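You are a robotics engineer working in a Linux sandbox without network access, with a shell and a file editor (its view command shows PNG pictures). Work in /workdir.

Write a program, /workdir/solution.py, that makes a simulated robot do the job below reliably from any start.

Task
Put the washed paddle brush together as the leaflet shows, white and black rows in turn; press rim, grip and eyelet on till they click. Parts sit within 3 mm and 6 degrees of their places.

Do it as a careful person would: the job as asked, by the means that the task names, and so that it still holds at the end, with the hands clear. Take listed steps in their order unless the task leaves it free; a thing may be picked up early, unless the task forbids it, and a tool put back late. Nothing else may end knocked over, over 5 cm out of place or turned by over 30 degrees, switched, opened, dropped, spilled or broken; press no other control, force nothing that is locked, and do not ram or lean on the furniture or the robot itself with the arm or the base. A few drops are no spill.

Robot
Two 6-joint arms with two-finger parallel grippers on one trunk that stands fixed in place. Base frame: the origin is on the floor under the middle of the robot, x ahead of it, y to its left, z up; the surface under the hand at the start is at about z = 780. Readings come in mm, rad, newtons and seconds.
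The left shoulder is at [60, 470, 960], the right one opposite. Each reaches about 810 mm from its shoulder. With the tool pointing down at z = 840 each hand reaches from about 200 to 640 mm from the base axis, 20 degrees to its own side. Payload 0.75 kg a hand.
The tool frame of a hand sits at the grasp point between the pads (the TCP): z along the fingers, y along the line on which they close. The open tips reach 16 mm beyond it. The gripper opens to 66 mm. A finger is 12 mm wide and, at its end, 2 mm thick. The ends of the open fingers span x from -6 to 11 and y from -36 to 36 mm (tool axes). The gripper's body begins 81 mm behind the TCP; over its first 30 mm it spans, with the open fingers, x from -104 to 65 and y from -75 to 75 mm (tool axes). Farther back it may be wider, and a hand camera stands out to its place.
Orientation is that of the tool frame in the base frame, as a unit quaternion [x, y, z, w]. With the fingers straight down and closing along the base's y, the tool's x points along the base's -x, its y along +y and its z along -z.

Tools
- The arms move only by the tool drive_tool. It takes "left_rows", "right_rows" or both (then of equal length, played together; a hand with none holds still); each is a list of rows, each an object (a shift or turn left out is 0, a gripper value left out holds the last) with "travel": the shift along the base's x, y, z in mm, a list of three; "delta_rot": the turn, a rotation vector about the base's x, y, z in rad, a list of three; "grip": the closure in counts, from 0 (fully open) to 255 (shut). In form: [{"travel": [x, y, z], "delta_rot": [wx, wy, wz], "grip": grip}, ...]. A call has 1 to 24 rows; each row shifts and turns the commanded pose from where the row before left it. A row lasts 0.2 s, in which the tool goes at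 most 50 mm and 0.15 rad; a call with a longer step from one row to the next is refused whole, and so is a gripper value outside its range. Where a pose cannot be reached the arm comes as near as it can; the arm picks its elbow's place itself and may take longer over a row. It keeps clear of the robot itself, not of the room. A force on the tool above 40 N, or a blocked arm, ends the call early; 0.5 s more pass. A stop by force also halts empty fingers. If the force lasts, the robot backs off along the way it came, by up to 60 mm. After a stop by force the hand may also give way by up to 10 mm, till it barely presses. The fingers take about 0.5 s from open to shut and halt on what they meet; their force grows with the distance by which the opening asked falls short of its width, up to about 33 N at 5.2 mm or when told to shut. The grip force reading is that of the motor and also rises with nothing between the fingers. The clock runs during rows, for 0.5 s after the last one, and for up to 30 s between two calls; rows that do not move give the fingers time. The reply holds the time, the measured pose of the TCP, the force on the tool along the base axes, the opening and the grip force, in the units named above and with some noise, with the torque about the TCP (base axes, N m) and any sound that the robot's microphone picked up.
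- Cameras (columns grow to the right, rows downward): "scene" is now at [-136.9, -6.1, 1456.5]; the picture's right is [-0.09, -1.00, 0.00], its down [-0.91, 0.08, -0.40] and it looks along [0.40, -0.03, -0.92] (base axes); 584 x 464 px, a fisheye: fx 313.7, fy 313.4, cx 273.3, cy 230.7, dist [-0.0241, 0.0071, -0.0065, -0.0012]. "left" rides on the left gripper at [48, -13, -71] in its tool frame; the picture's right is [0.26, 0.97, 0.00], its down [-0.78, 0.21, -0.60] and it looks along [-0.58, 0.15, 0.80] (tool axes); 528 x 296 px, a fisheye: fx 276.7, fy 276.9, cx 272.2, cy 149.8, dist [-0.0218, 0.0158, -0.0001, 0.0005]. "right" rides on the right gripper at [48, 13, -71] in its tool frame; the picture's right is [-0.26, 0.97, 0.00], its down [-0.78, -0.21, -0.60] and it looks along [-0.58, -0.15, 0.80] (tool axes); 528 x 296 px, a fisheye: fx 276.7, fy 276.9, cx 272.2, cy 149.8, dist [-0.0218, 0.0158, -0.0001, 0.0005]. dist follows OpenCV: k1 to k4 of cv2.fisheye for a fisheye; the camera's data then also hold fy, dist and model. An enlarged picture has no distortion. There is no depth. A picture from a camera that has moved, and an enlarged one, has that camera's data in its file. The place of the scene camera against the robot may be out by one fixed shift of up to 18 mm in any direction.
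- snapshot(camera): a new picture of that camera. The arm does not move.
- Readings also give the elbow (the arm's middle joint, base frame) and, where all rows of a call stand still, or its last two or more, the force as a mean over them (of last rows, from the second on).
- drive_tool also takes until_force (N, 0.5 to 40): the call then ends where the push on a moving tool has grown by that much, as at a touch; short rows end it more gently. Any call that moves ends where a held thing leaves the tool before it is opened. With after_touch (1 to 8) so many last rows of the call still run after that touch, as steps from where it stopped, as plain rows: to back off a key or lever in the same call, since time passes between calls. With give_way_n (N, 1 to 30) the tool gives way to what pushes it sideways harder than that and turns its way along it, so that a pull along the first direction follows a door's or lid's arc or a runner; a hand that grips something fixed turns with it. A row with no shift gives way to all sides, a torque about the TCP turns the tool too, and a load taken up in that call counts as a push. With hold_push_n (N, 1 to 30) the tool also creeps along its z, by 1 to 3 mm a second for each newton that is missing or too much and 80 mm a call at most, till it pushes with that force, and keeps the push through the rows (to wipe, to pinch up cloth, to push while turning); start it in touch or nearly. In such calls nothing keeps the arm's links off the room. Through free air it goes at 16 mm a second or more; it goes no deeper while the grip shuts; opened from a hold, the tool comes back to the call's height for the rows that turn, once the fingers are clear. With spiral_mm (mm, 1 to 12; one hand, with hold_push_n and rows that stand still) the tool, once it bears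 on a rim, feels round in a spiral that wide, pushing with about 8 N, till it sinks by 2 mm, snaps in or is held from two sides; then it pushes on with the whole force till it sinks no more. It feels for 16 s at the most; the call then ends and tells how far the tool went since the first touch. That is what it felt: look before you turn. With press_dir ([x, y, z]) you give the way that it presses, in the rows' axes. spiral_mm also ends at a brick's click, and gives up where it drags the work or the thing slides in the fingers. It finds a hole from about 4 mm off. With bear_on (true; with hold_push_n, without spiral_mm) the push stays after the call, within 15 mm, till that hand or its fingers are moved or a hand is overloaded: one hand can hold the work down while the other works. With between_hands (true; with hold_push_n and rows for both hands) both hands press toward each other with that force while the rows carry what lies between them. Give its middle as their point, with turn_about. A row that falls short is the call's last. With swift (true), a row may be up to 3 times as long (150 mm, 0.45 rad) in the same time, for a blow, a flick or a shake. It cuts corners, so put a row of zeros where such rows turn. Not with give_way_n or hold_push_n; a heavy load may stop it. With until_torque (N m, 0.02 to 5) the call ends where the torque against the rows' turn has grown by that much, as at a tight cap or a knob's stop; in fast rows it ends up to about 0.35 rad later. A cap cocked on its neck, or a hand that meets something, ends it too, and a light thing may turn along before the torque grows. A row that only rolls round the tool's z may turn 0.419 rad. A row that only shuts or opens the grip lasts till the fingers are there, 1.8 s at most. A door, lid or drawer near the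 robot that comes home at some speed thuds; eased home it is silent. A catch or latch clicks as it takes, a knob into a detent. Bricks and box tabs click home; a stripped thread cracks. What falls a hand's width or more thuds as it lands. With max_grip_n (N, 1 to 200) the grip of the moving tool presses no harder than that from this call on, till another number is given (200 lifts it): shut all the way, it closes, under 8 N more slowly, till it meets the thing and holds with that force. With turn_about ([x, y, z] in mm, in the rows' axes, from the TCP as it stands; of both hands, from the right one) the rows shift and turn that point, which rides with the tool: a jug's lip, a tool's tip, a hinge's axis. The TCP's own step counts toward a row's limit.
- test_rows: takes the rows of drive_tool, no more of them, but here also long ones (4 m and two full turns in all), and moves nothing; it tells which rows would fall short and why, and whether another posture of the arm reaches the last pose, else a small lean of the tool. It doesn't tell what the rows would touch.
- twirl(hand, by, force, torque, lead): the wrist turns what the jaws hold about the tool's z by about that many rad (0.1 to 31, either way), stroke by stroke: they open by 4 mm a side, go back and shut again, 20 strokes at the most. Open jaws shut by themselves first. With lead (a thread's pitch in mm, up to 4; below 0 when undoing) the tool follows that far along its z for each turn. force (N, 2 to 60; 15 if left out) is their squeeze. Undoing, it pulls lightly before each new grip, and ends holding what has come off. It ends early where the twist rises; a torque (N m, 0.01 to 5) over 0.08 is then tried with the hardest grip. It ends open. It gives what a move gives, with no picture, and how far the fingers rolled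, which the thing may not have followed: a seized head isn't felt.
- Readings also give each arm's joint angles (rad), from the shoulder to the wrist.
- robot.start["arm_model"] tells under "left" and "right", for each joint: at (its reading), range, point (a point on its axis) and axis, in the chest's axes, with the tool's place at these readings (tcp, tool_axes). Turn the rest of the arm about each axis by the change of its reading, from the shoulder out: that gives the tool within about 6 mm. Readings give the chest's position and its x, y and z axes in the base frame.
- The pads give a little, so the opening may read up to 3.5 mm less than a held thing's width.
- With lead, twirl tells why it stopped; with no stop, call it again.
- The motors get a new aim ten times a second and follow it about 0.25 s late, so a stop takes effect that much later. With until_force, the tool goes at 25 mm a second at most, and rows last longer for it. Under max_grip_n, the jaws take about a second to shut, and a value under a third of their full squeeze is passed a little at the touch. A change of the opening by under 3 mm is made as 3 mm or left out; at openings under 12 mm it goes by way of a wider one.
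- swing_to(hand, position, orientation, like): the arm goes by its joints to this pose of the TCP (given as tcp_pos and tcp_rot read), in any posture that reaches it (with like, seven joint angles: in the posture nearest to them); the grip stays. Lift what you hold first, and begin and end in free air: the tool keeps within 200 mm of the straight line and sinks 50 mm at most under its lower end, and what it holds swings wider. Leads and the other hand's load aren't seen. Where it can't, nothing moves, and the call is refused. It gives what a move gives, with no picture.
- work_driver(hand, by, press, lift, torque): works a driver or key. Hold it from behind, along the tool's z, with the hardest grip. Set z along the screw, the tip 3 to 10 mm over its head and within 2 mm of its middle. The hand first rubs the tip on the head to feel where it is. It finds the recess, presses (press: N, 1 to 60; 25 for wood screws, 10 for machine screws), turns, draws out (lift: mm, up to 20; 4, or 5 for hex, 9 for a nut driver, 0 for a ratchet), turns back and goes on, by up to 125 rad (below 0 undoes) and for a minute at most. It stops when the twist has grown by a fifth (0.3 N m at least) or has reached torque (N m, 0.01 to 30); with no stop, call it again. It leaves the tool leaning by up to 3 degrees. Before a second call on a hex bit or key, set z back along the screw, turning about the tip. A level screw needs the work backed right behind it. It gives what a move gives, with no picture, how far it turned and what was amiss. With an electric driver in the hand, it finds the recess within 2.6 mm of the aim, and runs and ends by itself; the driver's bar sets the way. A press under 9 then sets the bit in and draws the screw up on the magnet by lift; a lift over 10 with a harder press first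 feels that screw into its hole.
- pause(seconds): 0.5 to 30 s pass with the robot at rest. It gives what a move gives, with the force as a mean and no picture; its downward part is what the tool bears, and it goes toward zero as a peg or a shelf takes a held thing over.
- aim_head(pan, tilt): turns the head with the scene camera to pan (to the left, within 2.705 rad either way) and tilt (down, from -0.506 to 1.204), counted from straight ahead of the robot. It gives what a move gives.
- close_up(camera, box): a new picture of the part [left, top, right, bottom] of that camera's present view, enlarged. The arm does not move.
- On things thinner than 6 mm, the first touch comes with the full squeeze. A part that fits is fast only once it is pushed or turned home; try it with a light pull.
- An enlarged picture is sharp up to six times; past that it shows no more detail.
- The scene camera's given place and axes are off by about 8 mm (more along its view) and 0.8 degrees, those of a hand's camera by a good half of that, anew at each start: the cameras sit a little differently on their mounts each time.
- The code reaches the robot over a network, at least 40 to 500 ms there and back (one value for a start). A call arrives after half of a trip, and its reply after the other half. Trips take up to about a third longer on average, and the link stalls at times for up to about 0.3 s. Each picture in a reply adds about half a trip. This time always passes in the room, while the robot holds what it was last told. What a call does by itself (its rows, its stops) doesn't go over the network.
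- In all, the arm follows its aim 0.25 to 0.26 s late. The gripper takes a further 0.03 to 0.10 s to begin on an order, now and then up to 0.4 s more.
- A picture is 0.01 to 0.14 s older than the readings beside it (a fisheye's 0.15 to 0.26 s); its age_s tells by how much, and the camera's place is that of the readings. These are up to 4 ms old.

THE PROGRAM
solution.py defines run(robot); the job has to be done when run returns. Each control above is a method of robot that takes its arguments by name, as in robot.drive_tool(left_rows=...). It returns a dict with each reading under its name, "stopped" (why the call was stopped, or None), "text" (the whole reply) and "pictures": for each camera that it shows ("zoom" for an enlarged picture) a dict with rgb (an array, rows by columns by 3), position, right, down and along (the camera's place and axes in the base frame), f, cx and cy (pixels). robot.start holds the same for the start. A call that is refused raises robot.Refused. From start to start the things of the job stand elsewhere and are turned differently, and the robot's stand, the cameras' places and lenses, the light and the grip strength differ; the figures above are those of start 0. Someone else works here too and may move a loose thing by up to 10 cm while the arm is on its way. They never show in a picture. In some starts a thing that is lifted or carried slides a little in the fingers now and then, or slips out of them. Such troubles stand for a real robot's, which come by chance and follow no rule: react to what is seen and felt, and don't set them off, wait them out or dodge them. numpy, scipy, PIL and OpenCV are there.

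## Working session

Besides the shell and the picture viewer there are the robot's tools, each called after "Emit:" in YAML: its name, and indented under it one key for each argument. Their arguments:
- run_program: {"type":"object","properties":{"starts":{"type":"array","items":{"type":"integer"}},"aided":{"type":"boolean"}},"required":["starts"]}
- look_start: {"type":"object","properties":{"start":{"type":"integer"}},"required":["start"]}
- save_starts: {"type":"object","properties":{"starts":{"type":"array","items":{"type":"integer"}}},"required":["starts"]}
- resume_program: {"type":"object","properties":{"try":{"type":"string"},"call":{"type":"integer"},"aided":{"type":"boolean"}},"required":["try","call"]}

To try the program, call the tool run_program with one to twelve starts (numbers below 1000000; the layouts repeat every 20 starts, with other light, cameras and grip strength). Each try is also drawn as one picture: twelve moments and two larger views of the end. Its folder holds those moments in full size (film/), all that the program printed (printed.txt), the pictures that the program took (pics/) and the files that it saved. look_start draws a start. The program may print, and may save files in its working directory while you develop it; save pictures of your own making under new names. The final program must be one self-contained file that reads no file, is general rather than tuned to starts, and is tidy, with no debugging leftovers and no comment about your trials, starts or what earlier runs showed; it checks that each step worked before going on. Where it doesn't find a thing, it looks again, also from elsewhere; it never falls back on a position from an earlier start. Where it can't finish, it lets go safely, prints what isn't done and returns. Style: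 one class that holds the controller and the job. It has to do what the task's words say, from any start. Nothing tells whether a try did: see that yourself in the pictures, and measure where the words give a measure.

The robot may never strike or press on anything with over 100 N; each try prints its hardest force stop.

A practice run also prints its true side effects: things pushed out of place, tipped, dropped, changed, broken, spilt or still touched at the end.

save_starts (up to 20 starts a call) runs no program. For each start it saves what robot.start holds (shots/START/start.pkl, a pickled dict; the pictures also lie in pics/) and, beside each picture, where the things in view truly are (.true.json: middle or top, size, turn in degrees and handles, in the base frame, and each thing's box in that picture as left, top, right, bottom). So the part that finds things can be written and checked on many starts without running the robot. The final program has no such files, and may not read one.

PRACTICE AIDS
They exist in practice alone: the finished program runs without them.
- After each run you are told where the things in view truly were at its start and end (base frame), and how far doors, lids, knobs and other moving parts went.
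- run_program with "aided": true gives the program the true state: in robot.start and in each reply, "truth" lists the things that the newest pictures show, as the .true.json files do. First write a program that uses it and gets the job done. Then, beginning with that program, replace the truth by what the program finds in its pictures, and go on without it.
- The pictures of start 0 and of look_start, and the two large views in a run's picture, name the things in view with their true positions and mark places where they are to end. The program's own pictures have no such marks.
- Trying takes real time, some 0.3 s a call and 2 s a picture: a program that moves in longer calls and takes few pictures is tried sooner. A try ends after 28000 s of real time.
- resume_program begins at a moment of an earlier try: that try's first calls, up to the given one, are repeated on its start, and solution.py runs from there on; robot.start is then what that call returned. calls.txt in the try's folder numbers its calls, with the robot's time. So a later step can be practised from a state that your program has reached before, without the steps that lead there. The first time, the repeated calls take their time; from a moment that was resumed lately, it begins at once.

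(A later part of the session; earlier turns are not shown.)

```bash
cd /workdir; free -m | head -2; tail -3 runs/031_start7/printed.txt | cut -c1-200; tail -3 runs/031_start7/log.txt | cut -c1-150; for s in 14 8; do echo "== $s"; awk '/PUT row/{f=1} /CHECK/{f=0} f' runs/031_start$s/log.txt | grep -v " fit \|settle\|SURVEY\|sunk" | head -48 | cut -c1-100; done
```

```text
               total        used        free      shared  buff/cache   available
Mem:            3984         271        3774          13         126        3713
1300 s: a move was stopped: stopped in row 12 (left hand): the force on the tool passed its limit at 40 N (the readings are from after the stop); the commanded pose is now the measured one
1337 s: a move was stopped: stopped in row 19 (left hand): the force on the tool passed its limit at 40 N (the readings are from after the stop); the commanded pose is now the measured one
1356 s: the row 5 was not found
1356    fit 722 best_ row 5 0.19 0.70 1.0 [ -33.8   -1.9 -100.5  -75.    59.4   59.4] z780.5 T(412 139 791 y180)
1356    fit 723 best_ row 5 0.25 0.71 1.0 [-23.3  -2.1 -72.5 -87.  -27.3 -27.3] z780.2 T(412 139 791 y180)
1356 TROUBLE the row 5 was not found call 660
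== 14
477 PUT row 2 (460 120 782 y150 t38)
493  put [ 1.5  1.  -0.  -0.1 -0.1  0.2]
493 PICK left row 1 (351 228 791 y176 t0) grasp 6 lean 15 stretch 440 call 277
516  held 33.0 [-0.1  0.2  0.7  0.9 -0.2  0.1]
521 PUT row 1 (434 8 795 y-22 t38)
549  put [-1.8  0.8 -0.5 -0.3  0.4  0.4]
549 LAID
576  flat None
584  second (437 11 798 y156 t90)
624  flat None
635  second None
670  flat None
681  second (429 13 796 y158 t81)
681 PICK left row 1 (429 13 796 y158 t81) grasp 38 lean 35 stretch 566 call 343
716  held 33.0 [ 0.5  3.9 -0.1 12.6 -1.5  0.2]
716 INSERT row 1 (433 23 780 y93 t0) stretch 496 call 366
716 TROUBLE a pose is out of reach call 366
718 PUT row 1 (348 312 782 y180 t90)
729    ! drive stopped in row 1 (left hand): the force on the tool passed its limit at 40 N (the rea
732  put [ 2.6 -0.   1.4 -0.3 -0.5  0.7]
736  flat (346 313 782 y178 t90)
736 PICK left row 1 (346 313 782 y178 t90) grasp 38 lean 35 stretch 313 call 379
759  held 33.0 [ 0.1 -1.  -2.7 -0.3  0.6  0.1]
759 INSERT row 1 (433 23 780 y93 t0) stretch 502 call 393
802  contact [0.4 1.2 5.4 0.2 0.2 0.5] out 5.5 T(442 -33 805 y-85)
802  early -1.2
817  contact [-0.6 -0.9  4.8 -0.5 -0.1  0.2] out 4.8 T(441 -34 804 y-85)
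817  early -1.8
833  contact [-0.4 -0.4  5.8 -0.2  0.2  0.1] out 5.8 T(441 -33 804 y-85)
833  early -0.8
849  contact [-1.  -0.2  4.5  0.3  0.2  0.7] out 4.6 T(439 -32 804 y-85)
849  early -2.1
878  contact [0.2 1.4 5.5 0.3 0.2 0.7] out 5.5 T(440 -30 805 y-85)
878  early -1.1
907  contact [-0.6 -1.4  0.1  0.9 -0.2  0.3] out 0.2 T(438 -31 799 y-85)
914  seat row 1 True [-0.4 -0.1  0.2 -0.7 -0.  -0.1] out 0.3 T(438 -30 799 y-85)
922  flat (457 118 782 y-29 t90)
954  flat (464 117 782 y-31 t90)
954 PICK right row 2 (464 117 782 y-31 t90) grasp 38 lean 35 stretch 559 call 540
979  held 33.0 [ 0.2  2.8 -2.8  8.5 -1.8 -0.4]
979 INSERT row 2 (430 26 781 y93 t0) stretch 469 call 557
979 TROUBLE a pose is out of reach call 557
984 PUT row 2 (362 -176 782 y-120 t90)
1004  put [ 0.5  0.7  0.4 -0.   0.6  0.6]
1007  flat (361 -176 782 y-119 t90)
1007 PICK right row 2 (361 -176 782 y-119 t90) grasp 38 lean 35 stretch 384 call 573
1028  held 33.0 [-0.6 -0.5 -2.2  6.8  0.2  0.6]
1028 INSERT row 2 (430 26 781 y93 t0) stretch 469 call 587
== 8
596 PUT row 2 (348 40 782 y165 t38)
611  put [-14.1  19.4  19.7   1.7   0.8   3. ]
611 PICK left row 1 (369 289 791 y168 t0) grasp 6 lean 15 stretch 403 call 329
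647  held 32.9 [-0.1  0.2  0.1  0.1 -0.2 -0.3]
647 PUT row 1 (369 283 798 y-180 t38)
664  put [ 2.  -1.7  0.4 -0.4 -1.   0. ]
664 LAID
673  flat None
680  second (372 321 783 y-11 t83)
680 PICK left row 1 (372 321 783 y-11 t83) grasp 37 lean 25 stretch 404 call 366
700  flat None
708  second (375 314 782 y-10 t93)
742 TROUBLE the row 1 is not where it was call 399
752  flat None
763  second (380 301 787 y-12 t17)
763 PICK left row 1 (380 301 787 y-12 t17) grasp 7 lean 25 stretch 358 call 408
778  flat None
788  second None
817  flat None
831  second None
831 TROUBLE the row 1 was not found call 427
886  flat None
894  second None
928  flat None
939  second None
939 TROUBLE the row 1 was not found call 455
988  flat None
997  second None
1017  flat None
1025  second (594 249 795 y-178 t81)
1025 PICK left row 1 (604 247 795 y-178 t81) grasp 8 lean 35 stretch 539 call 481
1044  flat None
1055  second (643 276 817 y24 t86)
1055 TROUBLE the row 1 has moved call 491
1064 PICK left row 1 (643 276 817 y24 t86) grasp 27 lean 25 stretch 550 call 492
1074  flat None
1082  second (620 250 785 y-178 t86)
1082 TROUBLE the row 1 has moved call 501
1089 PICK left row 1 (620 250 785 y-178 t86) grasp 9 lean 45 stretch 563 call 502
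1100  flat None
1108  second None
1132  flat None
1142  second None
1142 TROUBLE the row 1 was not found call 520
1192  flat None
1201  second None
1223 TROUBLE the row 1 was not found call 543
1274  flat None
```

```bash
cd /workdir; ls; ls src dev; wc -l src/*; cat build.sh; cat dev/debug.py
```

```text
__pycache__
build.sh
dev
list.py
pics
runs
shots
solution.py
src
start0
v
dev:
an1.py
an10.py
an11.py
an12.py
an13.py
an2.py
an3.py
an4.py
an5.py
an6.py
an7.py
an8.py
an9.py
base.py
ctl0.py
debug.py
e30.py
e31.py
e32.py
e33.py
ed.py
exp1.py
exp2.py
exp3.py
exp4.py
exp5.py
exp6.py
exp7.py
exp8.py
f_ctl_old.py
kin.py
lay.py
lg.sh
lib.py
m_all.py
m_all2.py
m_body.py
m_cush.py
m_fin.py
m_rest.py
m_rest2.py
m_rim.py
m_scale.py
mont.py
mv.py
off.py
ov.py
pm.py
show.py
src_021
src_024
src_026
src_028
t1.py
t10.py
t11.py
t12.py
t13.py
t14.py
t15.py
t16.py
t17.py
t18.py
t19.py
t2.py
t20.py
t21.py
t3.py
t30.py
t31.py
t32.py
t4.py
t5.py
t6.py
t6b.py
t7.py
t8.py
t9.py
vis0.py

src:
a_geom.py
b_shapes.py
c_see.py
d_arm.py
e_parts.py
f_ctl.py
g_job.py
   146 src/a_geom.py
   170 src/b_shapes.py
   345 src/c_see.py
   173 src/d_arm.py
   175 src/e_parts.py
   536 src/f_ctl.py
   518 src/g_job.py
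  2063 total
#!/bin/bash
cd /workdir; cat src/[a-y]_*.py "$@" > solution.py; python3 -m py_compile solution.py

import pickle as _pk, sys as _sys, traceback as _tb, time as _time
np.set_printoptions(suppress=True,linewidth=170,precision=1)
def fmt(o):return np.r_[o[:3],np.degrees(o[3:])]
def xyw(T):return '(%.0f %.0f %.0f y%.0f t%.0f)'%(*T[:3,3],yaw_of(T),tilt_of(T))
KEYS=(('brush body','body',frame(60.5)),('cushion','cushion',frame()),('brush rim','rim',frame()),('handle grip','grip',frame()),('eyelet','eyelet',frame()),('drying rack','rack',frame()),('board','board',frame()))
class Dbg(BrushAssembler):
    def __init__(s,robot):
        s.log=open('log.txt','w');s.ntrouble=0;s.nview=0;s.nfit=0;s.fits=[];s.ncall=0;s.truth={};s.nsurvey=0;s.settles=[];s.moves=[];s.last=[];s.sunk=False
        super().__init__(robot)
    def say(s,*a):print('%.0f'%s.reply['time_s'],*a,file=s.log,flush=True)
    def note(s,t):s.ntrouble+=1;type(t) is RuntimeError or s.say(_tb.format_exc());s.say('TROUBLE',t,'call',s.ncall);super().note(t)
    def call(s,c,**k):
        if s.ncall>1500 or s.ntrouble>6:raise SystemError('cut off')
        r=super().call(c,**k);s.ncall+=1
        for t in r.get('truth',[]):s.truth[t['name'] if 'row' not in t['name'] and 'hairb' not in t['name'] else (t['name'],round(t['centre'][1]/20))]=t
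        s.last=r.get('truth') or s.last
        extra=[l for l in r['text'].split('\n') if l.startswith('heard')]
        if extra or r['stopped']:s.say('   !',_sys._getframe(2).f_code.co_name,r['stopped'],extra)
        return r
    def close_up(s,*a):
        v=super().close_up(*a);s.nview+=1;v.n=s.nview;cv2.imwrite('view%03d.jpg'%v.n,v.rgb[...,::-1],[1,95]);return v
    def settle(s,arm,goal,point,tol,hover=0.,**k):
        n=super().settle(arm,goal,point,tol,hover,**k);s.settles.append(n);s.say('   settle',n,fmt(pose_error(s.pose(arm)@frame(*point),goal@frame(*point))));return n
    def fit(s,arm,view,thing,spread,prior=None):
        global locate
        L=locate;got=[]
        def spy(*a,**kw):
            f=L(*a,**kw);got.append((a,f.pose.copy()));return f
        locate=spy
        try:fit=super().fit(arm,view,thing,spread,prior)
        finally:locate=L
        (v,sh,pr,sp,scr),T=got[-1];s.nfit+=1
        s.say('   fit',s.nfit,_sys._getframe(1).f_code.co_name[:5],thing.name,'%.2f %.2f %.1f'%(fit.match,fit.share,fit.tint),fmt(offset(thing.pose,fit.pose)),'z%.1f'%fit.pose[2,3],s.tr(thing))
        s.fits.append(dict(n=s.nfit,view=view.n,name=thing.name,f=v.f,centre=v.centre,cam=v.pose,shape=sh,prior=pr,spread=sp,screens=scr.astype('f4'),pose=T,match=fit.match,share=fit.share,q=s.joints(arm),bias=arm.bias.copy(),mount=arm.mount,arm=arm.name,tcp=s.reply[arm.name+'_tcp_pos'],held=arm.held and arm.held.name,who=_sys._getframe(1).f_code.co_name,time=s.reply['time_s']))
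        return fit
    def pick(s,arm,thing,i):
        G=thing.grasps.poses[i];s.say('PICK',arm.name,thing.name,xyw(thing.pose),'grasp',i,'lean',i%10*10-45,'stretch %.0f'%postures(arm,thing.pose@G)[1],'call',s.ncall)
        super().pick(arm,thing,i);s.say(' held',s.gap(arm),fmt(offset(inv(G),arm.in_hand)))
    def put(s,arm,spot):
        t=arm.held;s.say('PUT',t.name,xyw(spot));super().put(arm,spot);s.say(' put',fmt(offset(spot,t.pose)))
    def insert(s,arm,host,seat):
        s.say('INSERT',arm.held.name,xyw(host.pose),'stretch %.0f'%postures(arm,host.pose@seat@inv(arm.in_hand))[1],'call',s.ncall);s.target=host,seat;super().insert(arm,host,seat)
    def sink(s,arm,h,p):
        super().sink(arm,h,p);s.sunk=True;who=_sys._getframe(1).f_code.co_name
        s.say(' sunk',who,fmt(offset(s.target[0].pose@s.target[1],s.pose(arm)@arm.in_hand)) if who=='insert' else '%.1f'%(apply(s.pose(arm),p)[2]-h),s.reply[arm.name+'_ft_force'][2])
    def press(s,arm,f,p):
        a=apply(s.pose(arm),p);super().press(arm,f,p);s.say(' press',f,apply(s.pose(arm),p)-a,s.reply[arm.name+'_ft_force'])
    def is_seated(s,arm,view,part):
        r=super().is_seated(arm,view,part);seat=s.body.pose@part.seat;s.say(' seat',part.name,r,fmt(offset(seat,part.pose)),'out %.1f'%standing_out(part,seat),s.tr(part));return r
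    def lay_flat(s,*a):
        f=super().lay_flat(*a);s.say(' flat',f and xyw(f.pose));return f
    def tr(s,t):
        k=[k for k,n,_ in KEYS if n==t.name];c=[x for x in s.last if (k[0] if k else 'row') in x['name']]
        if not c:return ''
        x=min(c,key=lambda x:norm(middle_of(t)-x['centre']));return 'T(%.0f %.0f %.0f y%.0f)'%(*x['centre'],x.get('yaw',0))
    def look(s,arm,thing,spread):
        v=super().look(arm,thing,spread)
        if arm.held and spread is LOOSE and s.sunk:s.say(' contact',fmt(offset(s.target[0].pose@s.target[1],arm.held.pose)),'out %.1f'%standing_out(arm.held,s.target[0].pose@s.target[1]),s.tr(arm.held))
        s.sunk=False;return v
    def work_spot(s,parts):
        t=_time.time();r=super().work_spot(parts);s.say('SPOT',None if r is None else xyw(r),'%.0fs'%(_time.time()-t));return r
    def overview(s):
        v=super().overview();s.nsurvey+=1;cv2.imwrite('over%d.png'%s.nsurvey,v.rgb[...,::-1].round().astype('u1'));_pk.dump((v.f,v.centre,v.pose,s.truth),open('over%d.pkl'%s.nsurvey,'wb'));return v
    def calibrate(s,arm):
        r=super().calibrate(arm);s.say('CAL',arm.name,r,(arm.bias*1e3).round(),arm.shift,'call',s.ncall);return r
    def come_to_rest(s,arm,goal,used):
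        q=s.joints(arm);super().come_to_rest(arm,goal,used);q1=s.joints(arm);s.moves.append((arm.name,q,goal,used,q1,arm.lead.copy()))
    def survey(s,things):
        super().survey(things);s.say('SURVEY',[t.name+xyw(t.pose) for t in things],'call',s.ncall)
    def sort_rows(s):
        r=super().sort_rows();s.say('ROWS',r,[int(round((x.pose[1,3]-s.rack.pose[1,3])/27)) for x in s.rows],'call',s.ncall);return r
    def check_rows(s):
        r=super().check_rows();s.say('CHECK',[p.name for p in s.parts]);return r
    def feel_depth(s,arm,e):s.say(' early %.1f'%e);super().feel_depth(arm,e)
    def second_sight(s,*a):
        v,f=super().second_sight(*a);s.say(' second',f and xyw(f.pose));return v,f
    def dump(s):_pk.dump((s.moves,s.fits),open('dump.pkl','wb'))
def run(robot):
    b=Dbg(robot)
    try:b.work();print('settle',np.mean(b.settles).round(1))
    except Exception: b.say(_tb.format_exc());print(_tb.format_exc()[-160:])
    b.dump()
```

```bash
cd /workdir; cat src/f_ctl.py
```

```text
# ---------------------------------------------------------------- the controller and the job

CRUISE = 78.0
BOARD = 8
LEVELS = (0, BOARD, 16, -13, -27)  # a thing may lie on the table, on other things, or on a lower top beside it

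# Tolerances of a move and spreads of a look: three shifts in mm and three turns in rad.
FINE = np.array([0.22, 0.22, 1.6, 0.018, 0.018, 0.0055])
MEDIUM = np.array([0.7, 0.7, 0.7, 0.025, 0.025, 0.015])
ROUGH = np.array([3.0, 3.0, 6.0, 0.09, 0.09, 0.07])
FLAT = np.array([3.0, 3.0, 1.2, 0.004, 0.004, 0.07])
LOOSE = np.array([2.4, 2.4, 0.8, 0.004, 0.004, 0.02])
NEAR = np.array([1.2, 1.2, 0.5, 0.003, 0.003, 0.01])
TIGHT = np.array([0.5, 0.5, 0.3, 0.002, 0.002, 0.004])

# Spreads in the tool's axes: the pads leave a part free only in their own plane.
IN_HAND = np.array([1.0, 0.25, 0.8, 0.01, 0.025, 0.012])
SLID = np.array([4.0, 0.4, 4.0, 0.03, 0.15, 0.04])


class BrushAssembler:
    """Works the arms and does the job. A step that does not work raises a RuntimeError, and is tried anew."""

    def __init__(self, robot):
        self.robot, self.reply = robot, robot.start
        self.troubles = (RuntimeError, ValueError, cv2.error, robot.Refused)
        self.arms = [make_arm(robot.start, name) for name in ("left", "right")]
        self.rack, self.board = make_thing("rack", rack_shape()), make_thing("board", board_shape())
        self.body, self.parts, self.fitted = make_body(), make_parts(), []
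        self.cushion, *self.rows, self.rim, self.grip, self.eyelet = self.parts
        self.casts = {camera: np.zeros((1, 3)) for camera in ("scene", "left", "right")}
        self.clicked, self.resting, self.missing = False, False, None
        self.bare, self.blinds, self.leaflet = None, [], frame(x=AREA[0] + AREA_SIZE[0])

    @property
    def things(self):
        """All that lies about: the parts that are fitted have become one with the body."""
        return [thing for thing in (self.body, self.rack, self.board, *self.parts) if thing.pose is not None]

    def move_thing(self, thing, pose):
        thing.pose = pose
        for other in self.parts:
            if other.host is thing:
                other.pose = pose @ other.seat

    def intrusion(self, poses, points):
        """How far points that ride with poses come into the room that is kept clear in front of the leaflet."""
        x, y, z, one = inv(self.leaflet)
        depth = (x - LEAFLET_SLOPE * z + 12 * one) @ poses @ np.c_[points, np.ones(len(points))].T
        beside = np.abs(y @ poses @ np.c_[points, np.ones(len(points))].T) > LEAFLET_WIDTH / 2 + 12
        return np.where(beside, -100, depth).max(-1)

    def reach_cost(self, arm, poses):
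        depth = self.intrusion(poses, BULK)
        return strain(arm, poses) + np.where(depth < 6, 0.15 * (depth + 15).clip(min=0), np.inf)

    def neighbours(self, thing, margin):
        return [other for other in self.things if other is not thing and
                norm(middle_of(other) - middle_of(thing)) < radius_of(other) + radius_of(thing) + margin]

    # ------------------------------------------------------------ readings and moves

    def call(self, control, **arguments):
        """Uses a control, keeping its readings and listening for a click."""
        reply = getattr(self.robot, control)(**arguments)
        if "left_tcp_pos" in reply:
            self.reply, self.resting = reply, control == "pause"
        heard = [line for line in reply["text"].splitlines() if line.startswith("heard")]
        self.clicked |= any("snap" in line or "click" in line for line in heard)
        return reply

    def rest(self):
        """The joints creep on for a moment after a move, and a picture is older than its readings."""
        if not self.resting:
            self.call("pause", seconds=0.6)

    def joints(self, arm):
        return np.array(self.reply[arm.name + "_joint angles"])[JOINTS] * arm.signs

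    def gap(self, arm):
        return self.reply[arm.name + "_finger_gap"]

    def pose(self, arm):
        return tool_at(arm, self.joints(arm), self.reply[arm.name + "_tcp_pos"], arm.bias)

    def set_aim(self, arm, aim):
        """Commands these joint angles exactly."""
        pose = forward(arm, aim)
        self.call("swing_to", hand=arm.name, position=(pose[:3, 3] - arm.shift).tolist(),
                  orientation=Rotation.from_matrix(pose[:3, :3]).as_quat().tolist(),
                  like=np.insert(aim * arm.signs, 2, 0).tolist())
        arm.aim = self.joints(arm) if self.reply["stopped"] else aim

    def drive(self, arm, aims, gap=None):
        """Plays a series of commanded joint angles. False if the call was stopped."""
        rows, last = [], forward(arm, arm.aim)
        shut = {} if gap is None else {"grip": int(np.clip(round(255 - gap * 3.86), 0, 255))}
        for aim in aims:
            pose = forward(arm, aim)
            step = pose_error(last, pose)
            count = int(max(norm(step[:3]) / 49, norm(step[3:]) / 0.148)) + 1
            rows += [{"travel": (step[:3] / count).tolist(), "delta_rot": (step[3:] / count).tolist(), **shut}] * count
            last = pose
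        for first in range(0, len(rows), 24):
            self.call("drive_tool", **{arm.name + "_rows": rows[first:first + 24]})
            if self.reply["stopped"]:
                arm.aim = self.joints(arm)
                return False
        arm.aim = aims[-1]
        return True

    def path_aims(self, arm, goals, stride):
        """The commands for straight moves, and the joint angles at their end."""
        q, aims = self.joints(arm), []
        bulk = np.vstack([BULK, apply(arm.in_hand, arm.held.shape.corners)]) if arm.held else BULK
        for goal in goals:
            path = straight_path(arm, q + arm.bias, goal + arm.bias, stride, lambda poses: self.intrusion(poses, bulk))
            for point in path - arm.bias:
                heading = np.clip((point - q) / 0.001, -1, 1)
                if not aims:
                    aims.append(command(arm, q, 0.8 * heading))
                aims.append(command(arm, point, heading))
                q = point
        return aims

    def solve(self, arm, pose):
        q = inverse(arm, pose)
        if q is None:
            raise RuntimeError("a pose is out of reach")
        return q - arm.bias

    def travel(self, arm, *poses, stride=42, gap=None):
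        """Straight moves through free air."""
        if not self.drive(arm, self.path_aims(arm, [self.solve(arm, pose) for pose in poses], stride), gap):
            raise RuntimeError("a move was stopped: " + self.reply["stopped"])

    def come_to_rest(self, arm, goal, used):
        """Backs the used joints off and runs them up to the goal, while the others stay."""
        still = command(arm, self.joints(arm), 0)
        self.set_aim(arm, np.where(used, command(arm, goal - APPROACH * RUN_UP, -APPROACH), still))
        self.set_aim(arm, np.where(used, command(arm, goal, APPROACH) + arm.lead, still))
        self.rest()
        arm.lead = np.clip(arm.lead + 0.25 * used * (goal - self.joints(arm)), -0.008, 0.008)

    def arrive(self, arm, pose):
        """Comes down onto a pose with all joints."""
        goal = self.solve(arm, pose)
        if not self.drive(arm, self.path_aims(arm, [goal - APPROACH * RUN_UP], 10)):
            raise RuntimeError("a move was stopped: " + self.reply["stopped"])
        self.set_aim(arm, command(arm, goal, APPROACH) + arm.lead)

    def settle(self, arm, goal, point, tolerance, hover=0.0, tries=16):
        """Brings a point of the tool onto its place in the goal, or so far above that the shoulder alone drops it there."""
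        self.rest()
        for attempt in range(tries + 1):
            q, pose = self.joints(arm), self.pose(arm) @ frame(*point)
            slopes, error = jacobian(arm, q + arm.bias, pose[:3, 3]), pose_error(pose, goal @ frame(*point))
            if hover:
                slant = slopes[:, 1] / slopes[2, 1] * (np.arange(6) != 2)
                slopes, error = slopes - np.outer(slant, slopes[2]), error - slant * error[2]
                error[2] += hover
            error, slopes = error / tolerance, slopes / tolerance[:, None]
            if norm(error) < 1.3 + 0.07 * attempt or attempt == tries:
                return attempt
            step, used = joint_step(slopes, error)
            self.come_to_rest(arm, q + step, used)

    def sink(self, arm, height, point):
        """Lowers a point of the tool to a height by the shoulder alone, which only presses lightly if it is blocked."""
        q, place = self.joints(arm), apply(self.pose(arm), point)
        shoulder, elbow = np.eye(6)[1:3]
        step = shoulder * (height - place[2]) / jacobian(arm, q + arm.bias, place)[2, 1]
        self.drive(arm, [command(arm, q + step * share, shoulder + brace * elbow) + shoulder * arm.lead
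                         for share, brace in ((0.2, 0), (0.4, 0), (0.6, 0), (0.8, 0.4), (1, 0.7), (1, 0.7))])

    def press(self, arm, force, point):
        """Pushes straight down at a point of the tool, with the joints wound up in proportion."""
        q = self.joints(arm)
        slopes = jacobian(arm, q + arm.bias, apply(self.pose(arm), point))
        wind = -force * slopes[2] / STIFFNESS
        return self.drive(arm, [command(arm, q + wind * share, np.clip(wind / 0.01, -1, 1))
                                for share in (0.2, 0.4, 0.6, 0.8, 1, 1)])

    def relax(self, arm):
        self.drive(arm, [command(arm, self.joints(arm), 0)] * 2)

    def set_gap(self, arm, gap):
        self.drive(arm, [command(arm, self.joints(arm), 0)], gap)

    def within_reach(self, arm, pose, height):
        """The pose raised to a height, and drawn towards the shoulder as far as the arm needs it."""
        pose = raised(pose, max(height - pose[2, 3], 0))
        inwards = frame(*unit((arm.shoulder - pose[:3, 3]) * [1, 1, 0]) * 5)
        for _ in range(12):
            if inverse(arm, pose) is not None:
                break
            pose = inwards @ pose
        return pose

    def rise(self, arm, height):
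        """Straight up, slowly at first."""
        start = self.pose(arm)
        self.travel(arm, self.within_reach(arm, start, start[2, 3] + min(height, 12)), stride=4)
        if height > 12:
            self.travel(arm, self.within_reach(arm, start, start[2, 3] + height), stride=15)

    def go_to(self, arm, pose, gap=None):
        """To a pose by way of the cruising height, once the other arm is out of the way."""
        for other in self.arms:
            if other is not arm:
                self.park(other)
        self.cruise(arm, pose, gap)

    def cruise(self, arm, pose, gap=None):
        start, height = self.pose(arm), TABLE + CRUISE
        up = [self.within_reach(arm, start, height)] if start[2, 3] < height - 10 else []
        over = [self.within_reach(arm, pose, height)] if pose[2, 3] < height - 10 else []
        arm.parked = False
        self.travel(arm, *up, *over, pose, stride=30 if arm.held else 42, gap=gap)

    def park(self, arm):
        if not arm.parked:
            pose = frame(280, np.copysign(450, arm.shoulder[1]), TABLE + 220) @ DOWN
            if arm.aim is not None:
                self.cruise(arm, pose)
            self.set_aim(arm, inverse(arm, pose))
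            arm.parked = True

    # ------------------------------------------------------------ seeing with the hands

    def close_up(self, camera, lens, points):
        """An enlarged picture round points given in the camera's axes."""
        limit = np.array(lens["rgb"].shape[1::-1])
        where = fisheye_pixels(lens, points).clip(0, limit)
        low, high = np.maximum(where.min(0) - 10, 0), np.minimum(where.max(0) + 10, limit)
        reply = self.call("close_up", camera=camera, box=[int(value) for value in (*low, *high)])
        picture = reply["pictures"]["zoom"]
        self.casts[camera] = np.vstack([self.casts[camera], greys(picture["rgb"])])
        return make_view(picture, np.median(self.casts[camera], 0))

    def find_fingers(self, arm):
        """Finds where the camera truly sits from its picture of the open fingers."""
        self.rest()
        fingers, prior = finger_shape(self.gap(arm)), inv(arm.given_mount)
        view = self.close_up(arm.name, arm.lens, apply(prior, fingers.edges[:, :3] * [1.5, 1.2, 1.3]))
        spread = np.array([5, 5, 5, 0.008, 0.008, 0.008])
        fit = max((fit_edges(view, fingers, prior, prior, spread, [], 5.0) for _ in range(3)),
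                  key=lambda fit: fit.match)
        arm.mount = inv(fit.pose)
        return fit.match > 0.7

    def shoot(self, arm, thing, margin, within=np.inf):
        """A close-up of a thing, or of what of it lies within a distance of the tool."""
        self.rest()
        tool = self.pose(arm)
        if arm.held:
            arm.held.pose = tool @ arm.in_hand
        points = apply(thing.pose, thing.shape.edges[::2, :3])
        distance = norm(points - tool[:3, 3], axis=1)
        points = np.vstack([points[distance < max(within, distance.min() + 30)] + shift
                            for shift in grid((-margin, margin), (-margin, margin), 0)])
        if arm.held and within < np.inf:
            points = np.vstack([points, corners_of(arm.held)])
        camera = tool @ arm.mount
        points = apply(inv(camera), points)
        seen = in_picture(arm.lens, points, -15)
        view = self.close_up(arm.name, arm.lens, points[seen] if seen.any() else points)
        view.pose = camera
        return view

    def screens(self, arm, view, thing=None):
        """The fingers, and what else may hide a thing from their camera, as solids in the camera's axes."""
        solids = [moved(inv(arm.mount), finger_shape(self.gap(arm)).solids, 0.6)]
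        if thing and thing is not arm.held:
            solids += [moved(inv(view.pose) @ other.pose, other.shape.solids, 0.4) for other in self.neighbours(thing, 40)
                       if other is arm.held or (other.host or other).seen_by is arm and other is not thing.host]
        return np.vstack(solids)

    def fit(self, arm, view, thing, spread, prior=None):
        """Fits a thing in a hand's picture near where it is thought to be.

        The spread is in the base's axes, or in the tool's if the hand holds the thing.
        """
        shape, prior = thing.shape, thing.pose if prior is None else prior
        axes = (inv(self.pose(arm)) @ prior if thing is arm.held else prior)[:3, :3]
        if thing is arm.held and shape.colour == "red":
            shape = squashed(shape, (self.gap(arm) + 0.4) / (2 * shape.corners[:, 1].max()))
        screens = self.screens(arm, view, thing)
        fit = locate(view, shape, inv(view.pose) @ prior, np.sqrt(spread.reshape(2, 3) ** 2 @ axes ** 2).ravel(), screens)
        fit.tint, fit.pose = tint(view, fit.pose, shape.inside, shape.colour, screens), view.pose @ fit.pose
        return fit

    def refit(self, arm, thing, spread):
        """Takes a picture, checks what the hand holds in it, and fits a thing that has been sighted."""
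        view = self.shoot(arm, thing, spread[0] + 3, 180)
        if arm.held and not self.check_held(arm, view):
            raise RuntimeError(f"the {arm.held.name} sits askew in the fingers")
        if thing.level is None:
            return view, self.fit(arm, view, thing, spread * [1, 1, 1.5, 3, 3, 1])
        firmness = 0.6 if arm.held else 1
        fit = self.fit(arm, view, thing, spread * [1, 1, *[firmness] * 3, 1], levelled(thing.pose, thing.level))
        if fit.match > 0.66:
            thing.level += (0.2 if arm.held else 1) * min(fit.share, 0.6) * (fit.pose[2, 3] - thing.level)
        return view, fit

    def look(self, arm, thing, spread):
        """Corrects the pose of a thing that has been sighted."""
        view, fit = self.refit(arm, thing, spread)
        if fit.share > 0.07:
            if fit.match < thing.sure - 0.2:
                thing.seen_by = None
                raise RuntimeError(f"the {thing.name} is not where it was")
            self.move_thing(thing, fit.pose)
        return view

    def approach(self, arm, thing, goal, height, gap=None):
        """Goes to a height over a pose in a thing's frame, and makes sure that the thing is still there."""
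        self.go_to(arm, self.within_reach(arm, thing.pose @ goal, (thing.pose @ goal)[2, 3] + height), gap)
        view, fit = self.refit(arm, thing, LOOSE)
        if fit.share > 0.07 and (fit.match < thing.sure or norm(fit.pose[:3, 3] - thing.pose[:3, 3]) > 6):
            before = thing.pose
            self.sight(arm, thing, thing.pose @ goal)
            if norm(thing.pose[:3, 3] - before[:3, 3]) > 15:
                raise RuntimeError(f"the {thing.name} has moved")
            self.go_to(arm, self.within_reach(arm, thing.pose @ goal, (thing.pose @ goal)[2, 3] + height), gap)
            return self.look(arm, thing, LOOSE)
        if fit.share > 0.07:
            self.move_thing(thing, fit.pose)
        return view

    def holding(self, arm):
        return arm.held is not None and self.gap(arm) > arm.width - 5

    def check_held(self, arm, view=None):
        """Measures how the part sits between the fingers, in case it has slid. False if that cannot be made out."""
        part = arm.held
        self.rest()
        if not self.holding(arm):
            raise RuntimeError(f"the {part.name} has left the fingers")

        def fit(spread, in_hand):
            return self.fit(arm, view, part, spread, self.pose(arm) @ in_hand)

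        best = view and fit(IN_HAND, arm.anchor)
        if not best or best.match < arm.held_match - 0.1 or best.share < 0.15:
            view = self.shoot(arm, part, 8)
            best, slid = fit(IN_HAND, arm.anchor), fit(SLID, arm.in_hand)
            has_slid = slid.match > best.match + 0.08 + 0.03 * norm(offset(best.pose, slid.pose)[:3])
            if has_slid or arm.held_match is None:
                best = slid if has_slid else best
                arm.anchor = inv(self.pose(arm)) @ best.pose
            arm.held_match = best.match
        if best.match < 0.35:
            return False
        part.pose, arm.in_hand = best.pose, inv(self.pose(arm)) @ best.pose
        return True

    def vantage(self, arm, thing, tool, height, reach, last_eye=None):
        """A pose near the tool's next one from which the camera sees most of a thing and of the ground round it.

        Given the place of the last look, it is seen from another side.
        """
        points = apply(thing.pose, thing.shape.edges[:, :3])[::len(thing.shape.edges) // 60]
        points += np.c_[RANDOM.uniform(-reach, reach, (len(points), 2)) * 0.6, np.zeros(len(points))]
        solids = finger_shape(self.gap(arm) if arm.held else 66).solids
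        attitudes = [(0, tool[:3, :3])]
        if arm.held:
            solids = np.vstack([solids, moved(arm.in_hand, arm.held.shape.solids)])
        else:
            attitudes += [(0.1, tool_pose(yaw_of(tool) + 180, 0, 0, lean)[:3, :3]) for lean in (5, 25)]
        options = []
        for (cost, attitude), yaw, x, y, z in product(attitudes, range(-135, 181, 45), (-30, 10, 50, 110),
                                                      (0, -65, 65), (0, 40)):
            axes = spin(2, np.radians(yaw)) @ attitude
            tips = apply(frame(*middle_of(thing)[:2], TABLE + height, yaw_of(axes)), (x, y, z))
            options.append((cost + abs(yaw) / 200 + abs(y) / 200 + (z + abs(x - 10)) / 120, compose(tips - axes @ TIP, axes)))
        costs, poses = map(np.array, zip(*options))
        costs = costs + 0.3 * self.reach_cost(arm, poses)
        if last_eye is not None:
            rays = unit((poses @ arm.mount)[:, :3, 3] - middle_of(thing))
            costs += 12 * (0.55 - norm(rays - unit(last_eye - middle_of(thing)), axis=1)).clip(min=0)
        best = np.inf, None
        for index in np.argsort(costs):
            if costs[index] >= best[0]:
                break
            local = apply(inv(poses[index]), points)
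            seen = in_picture(arm.lens, apply(inv(arm.mount), local), 5) & ~hidden(local, arm.mount[:3, 3], solids)
            best = min(best, (costs[index] + 8 * (1 - seen.mean()), index))
        if best[1] is None:
            self.missing = thing
            raise RuntimeError(f"the {thing.name} is too far to be looked at")
        return poses[best[1]]

    def best_fit(self, arm, view, thing, tries):
        """The best fit that can be the thing, from tries of a bonus, a spread and a pose; or None."""
        fits = [(bonus, self.fit(arm, view, thing, spread, like(thing.shape, pose, thing.pose)))
                for bonus, spread, pose in tries]
        taken = ([self.body.pose @ row.seat for row in self.rows if row in self.fitted]
                 + [part.pose for part in self.parts if part.host or part is self.grip]) if thing in self.rows else []
        fits = [(bonus + fit.match, fit) for bonus, fit in fits
                if fit.match > thing.sure - 0.07 and fit.share > 0.15 and fit.tint > -0.1
                and all(norm(offset(pose, fit.pose)[:3] / [35, 9, 12]) > 1 for pose in taken)]
        return max(fits, key=lambda option: option[0], default=(0, None))[1]

    def clutter(self, thing):
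        """Solids round all else, whose edges would outdo those of a stray row."""
        return self.blinds + [moved(other.pose, other.shape.solids, 9 if other.surveyed and other in self.parts else 4)
                              for other in self.things if other is not thing] if thing in self.rows else []

    def guesses(self, arm, view, thing, reach, level):
        screens = [self.screens(arm, view, thing), *(moved(inv(view.pose), solids) for solids in self.clutter(thing))]
        centre = np.r_[middle_of(thing)[:2], TABLE + level]
        return candidates(view, thing.shape, centre, reach, np.vstack(screens), 2)

    def search(self, arm, view, thing, reach, level=None):
        """The best fit of a thing that lies in any way near where it is thought to be, flat if it can; or None."""
        levels, count = (LEVELS[:3], 12) if thing in self.rows else (LEVELS, 3)
        found = [self.guesses(arm, view, thing, reach, height) for height in (levels if level is None else [level])]
        free = ROUGH if level is None else np.r_[FLAT[:3], ROUGH[3:]]
        tries = [(0, free, pose) for _, pose in sorted(sum(found, []), key=lambda option: -option[0])[:count]]
        tries.append((0, free, thing.pose))
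        if arm.calibrated:
            tries += [(0.2 if thing in (self.body, self.rack) else 0.04, FLAT, pose) for _, pose in found[0]]
        return self.best_fit(arm, view, thing, tries)

    def sight(self, arm, thing, tool):
        """Goes and finds a thing with the hand's camera; if it is not there, looks for it from higher up."""
        for height, reach in ((62, 40), (170, 130), (62, 30)):
            self.go_to(arm, self.vantage(arm, thing, tool, height, reach), None if arm.held else 66)
            view = self.shoot(arm, thing, reach)
            fit = self.search(arm, view, thing, reach)
            if fit and reach > 100:
                self.move_thing(thing, fit.pose)
            elif fit:
                if radius_of(thing) < 40:
                    flat = self.lay_flat(arm, view, thing, fit)
                    view, fit = (view, flat) if flat else self.second_sight(arm, view, thing, tool, fit)
                if fit:
                    return self.adopt(arm, view, thing, fit.pose)
            elif reach != 40:
                break
        self.missing = thing
        raise RuntimeError(f"the {thing.name} was not found")

    def ground(self, thing):
        """The level on which a thing must lie flat, the table's or the board's. None if it may lie otherwise."""
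        outline = footprint(thing, 5)
        under = [other.name for other in self.things
                 if other is not thing and cv2.intersectConvexConvex(outline, footprint(other))[0] > 0]
        if under == ["board"] and inset(footprint(self.board), thing) > 8:
            return BOARD
        cells = cv2.fillConvexPoly(np.zeros_like(self.bare), outline, 1)
        return 0 if not under and (cells & self.bare).sum() > 0.6 * cells.sum() else None

    def lay_flat(self, arm, view, thing, fit):
        """One picture does not tell how far off a small thing is: fits it anew on its ground, if that is plain."""
        before, thing.pose = thing.pose, fit.pose
        thing.pose = on_level(thing, view.pose[:3, 3], BOARD / 2)
        level = self.ground(thing)
        found = [] if level is None else self.guesses(arm, view, thing, 15, level)
        flat = self.best_fit(arm, view, thing, [(0, FLAT, pose) for _, pose in found])
        thing.pose = before
        return flat

    def second_sight(self, arm, first, thing, tool, fit):
        """Finds how far off a small thing is by a look from another side."""
        before, thing.pose = thing.pose, fit.pose
        self.go_to(arm, self.vantage(arm, thing, tool, 62, 15, first.pose[:3, 3]))
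        view = self.shoot(arm, thing, 22)
        fit, middles = self.search(arm, view, thing, 25), [middle_of(thing)]
        if fit:
            thing.pose = fit.pose
            point, miss = meeting(np.array([first.pose[:3, 3], view.pose[:3, 3]]), [*middles, middle_of(thing)])
            rest = min(thing.shape.rests, key=lambda rest: abs(rest[2, 2] - fit.pose[2, 2]))
            level = point[2] - apply(rest, thing.shape.corners.mean(0))[2] - TABLE
            if -10 < level < 0:
                point[2], level = point[2] - level, 0
            thing.pose = frame(*point - middle_of(thing)) @ thing.pose
            fit = self.search(arm, view, thing, 20, level) if miss < 4 and -45 < level < 35 else None
        thing.pose = before
        return view, fit

    def realign(self, arm, shift):
        """Makes an arm agree with the view from the head, from which its sightings are out by a shift."""
        back = frame(*-shift[:2])
        arm.shift, arm.shoulder = apply(back, arm.shift), apply(back, arm.shoulder)
        for thing in self.things:
            if thing.seen_by is arm and not thing.host:
                self.move_thing(thing, back @ thing.pose)

    def adopt(self, arm, view, thing, pose):
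        """Takes over a sighting, with what it tells about the arm and about the things close by."""
        shift, fresh = (apply(pose, thing.shape.corners).mean(0) - middle_of(thing)) * [1, 1, 0], thing.surveyed
        self.place(arm, thing, pose)
        if fresh and (norm(shift) < (15 if arm.calibrated else 45) or norm(arm.shift - shift) < norm(arm.shift) - 15):
            self.realign(arm, shift)
            view.pose = frame(*-shift) @ view.pose
        for other in [] if arm.held else self.neighbours(thing, 15):
            edges = apply(inv(view.pose) @ other.pose, other.shape.edges[:, :3])
            if other.seen_by is not arm and not other.host and in_picture(arm.lens, edges, 0).any():
                flat = other in (self.body, self.rack, self.board) and arm.calibrated
                fit = self.fit(arm, view, other, (FLAT if flat else ROUGH) * [2, 2, 1, 1, 1, 1])
                if fit.match > 0.6 and fit.share > (0.08 if other is self.board else 0.25) and fit.tint > 0:
                    self.move_thing(other, fit.pose)
                    other.seen_by = None

    def place(self, arm, thing, pose):
        self.move_thing(thing, pose)
        thing.seen_by, thing.surveyed, thing.level = arm, False, pose[2, 3] if tilt_of(pose) < 1.2 else None

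    def calibrate(self, arm):
        """Learns the bias of an arm's joints by looking at one level thing from all sides."""
        circle = np.array([tool_pose(yaw, 15, 58, lean) for lean in (-15, 5, 25) for yaw in range(0, 360, 15)])
        thing = max((self.rack, self.body, self.rim), key=lambda thing: (
            strain(arm, frame(*middle_of(thing)[:2], TABLE) @ circle) < 3).mean() - 0.2 * (thing is self.body))
        self.sight(arm, thing, frame(*middle_of(thing)) @ tool_pose(0, 0, 0, 10))
        sighted = middle_of(thing)
        poses = frame(*middle_of(thing)[:2], TABLE) @ circle
        costs, rolls, leans = self.reach_cost(arm, poses), postures(arm, poses)[0][:, 5], np.repeat([-1, 0, 1], 24)
        mount, sightings, guess = arm.mount, [], levelled(thing.pose, TABLE + BOARD * (thing is self.rim))
        for count, roll in enumerate(np.linspace(-2.4, 2.4, 8) * (np.sign(self.joints(arm)[5]) or 1)):
            self.go_to(arm, poses[np.argmin(0.3 * costs + 2 * np.abs(rolls + roll) + leans * (-1) ** count)])
            view = self.shoot(arm, thing, 15)
            fit = self.fit(arm, view, thing, ROUGH * (2 if len(sightings) < 2 else 0.7))
            if fit.match > 0.66:
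                sightings.append((self.joints(arm), self.reply[arm.name + "_tcp_pos"], inv(view.pose) @ fit.pose))
                arm.bias, arm.mount, pose, errors = fit_arm(arm, mount, sightings, guess)
                self.place(arm, thing, pose)
        if len(sightings) < 5 or np.sum(errors < 5) < 5:
            arm.bias, arm.mount, thing.seen_by = np.zeros(6), mount, None
            return False
        arm.calibrated = True
        self.realign(arm, middle_of(thing) - sighted)
        return True
```

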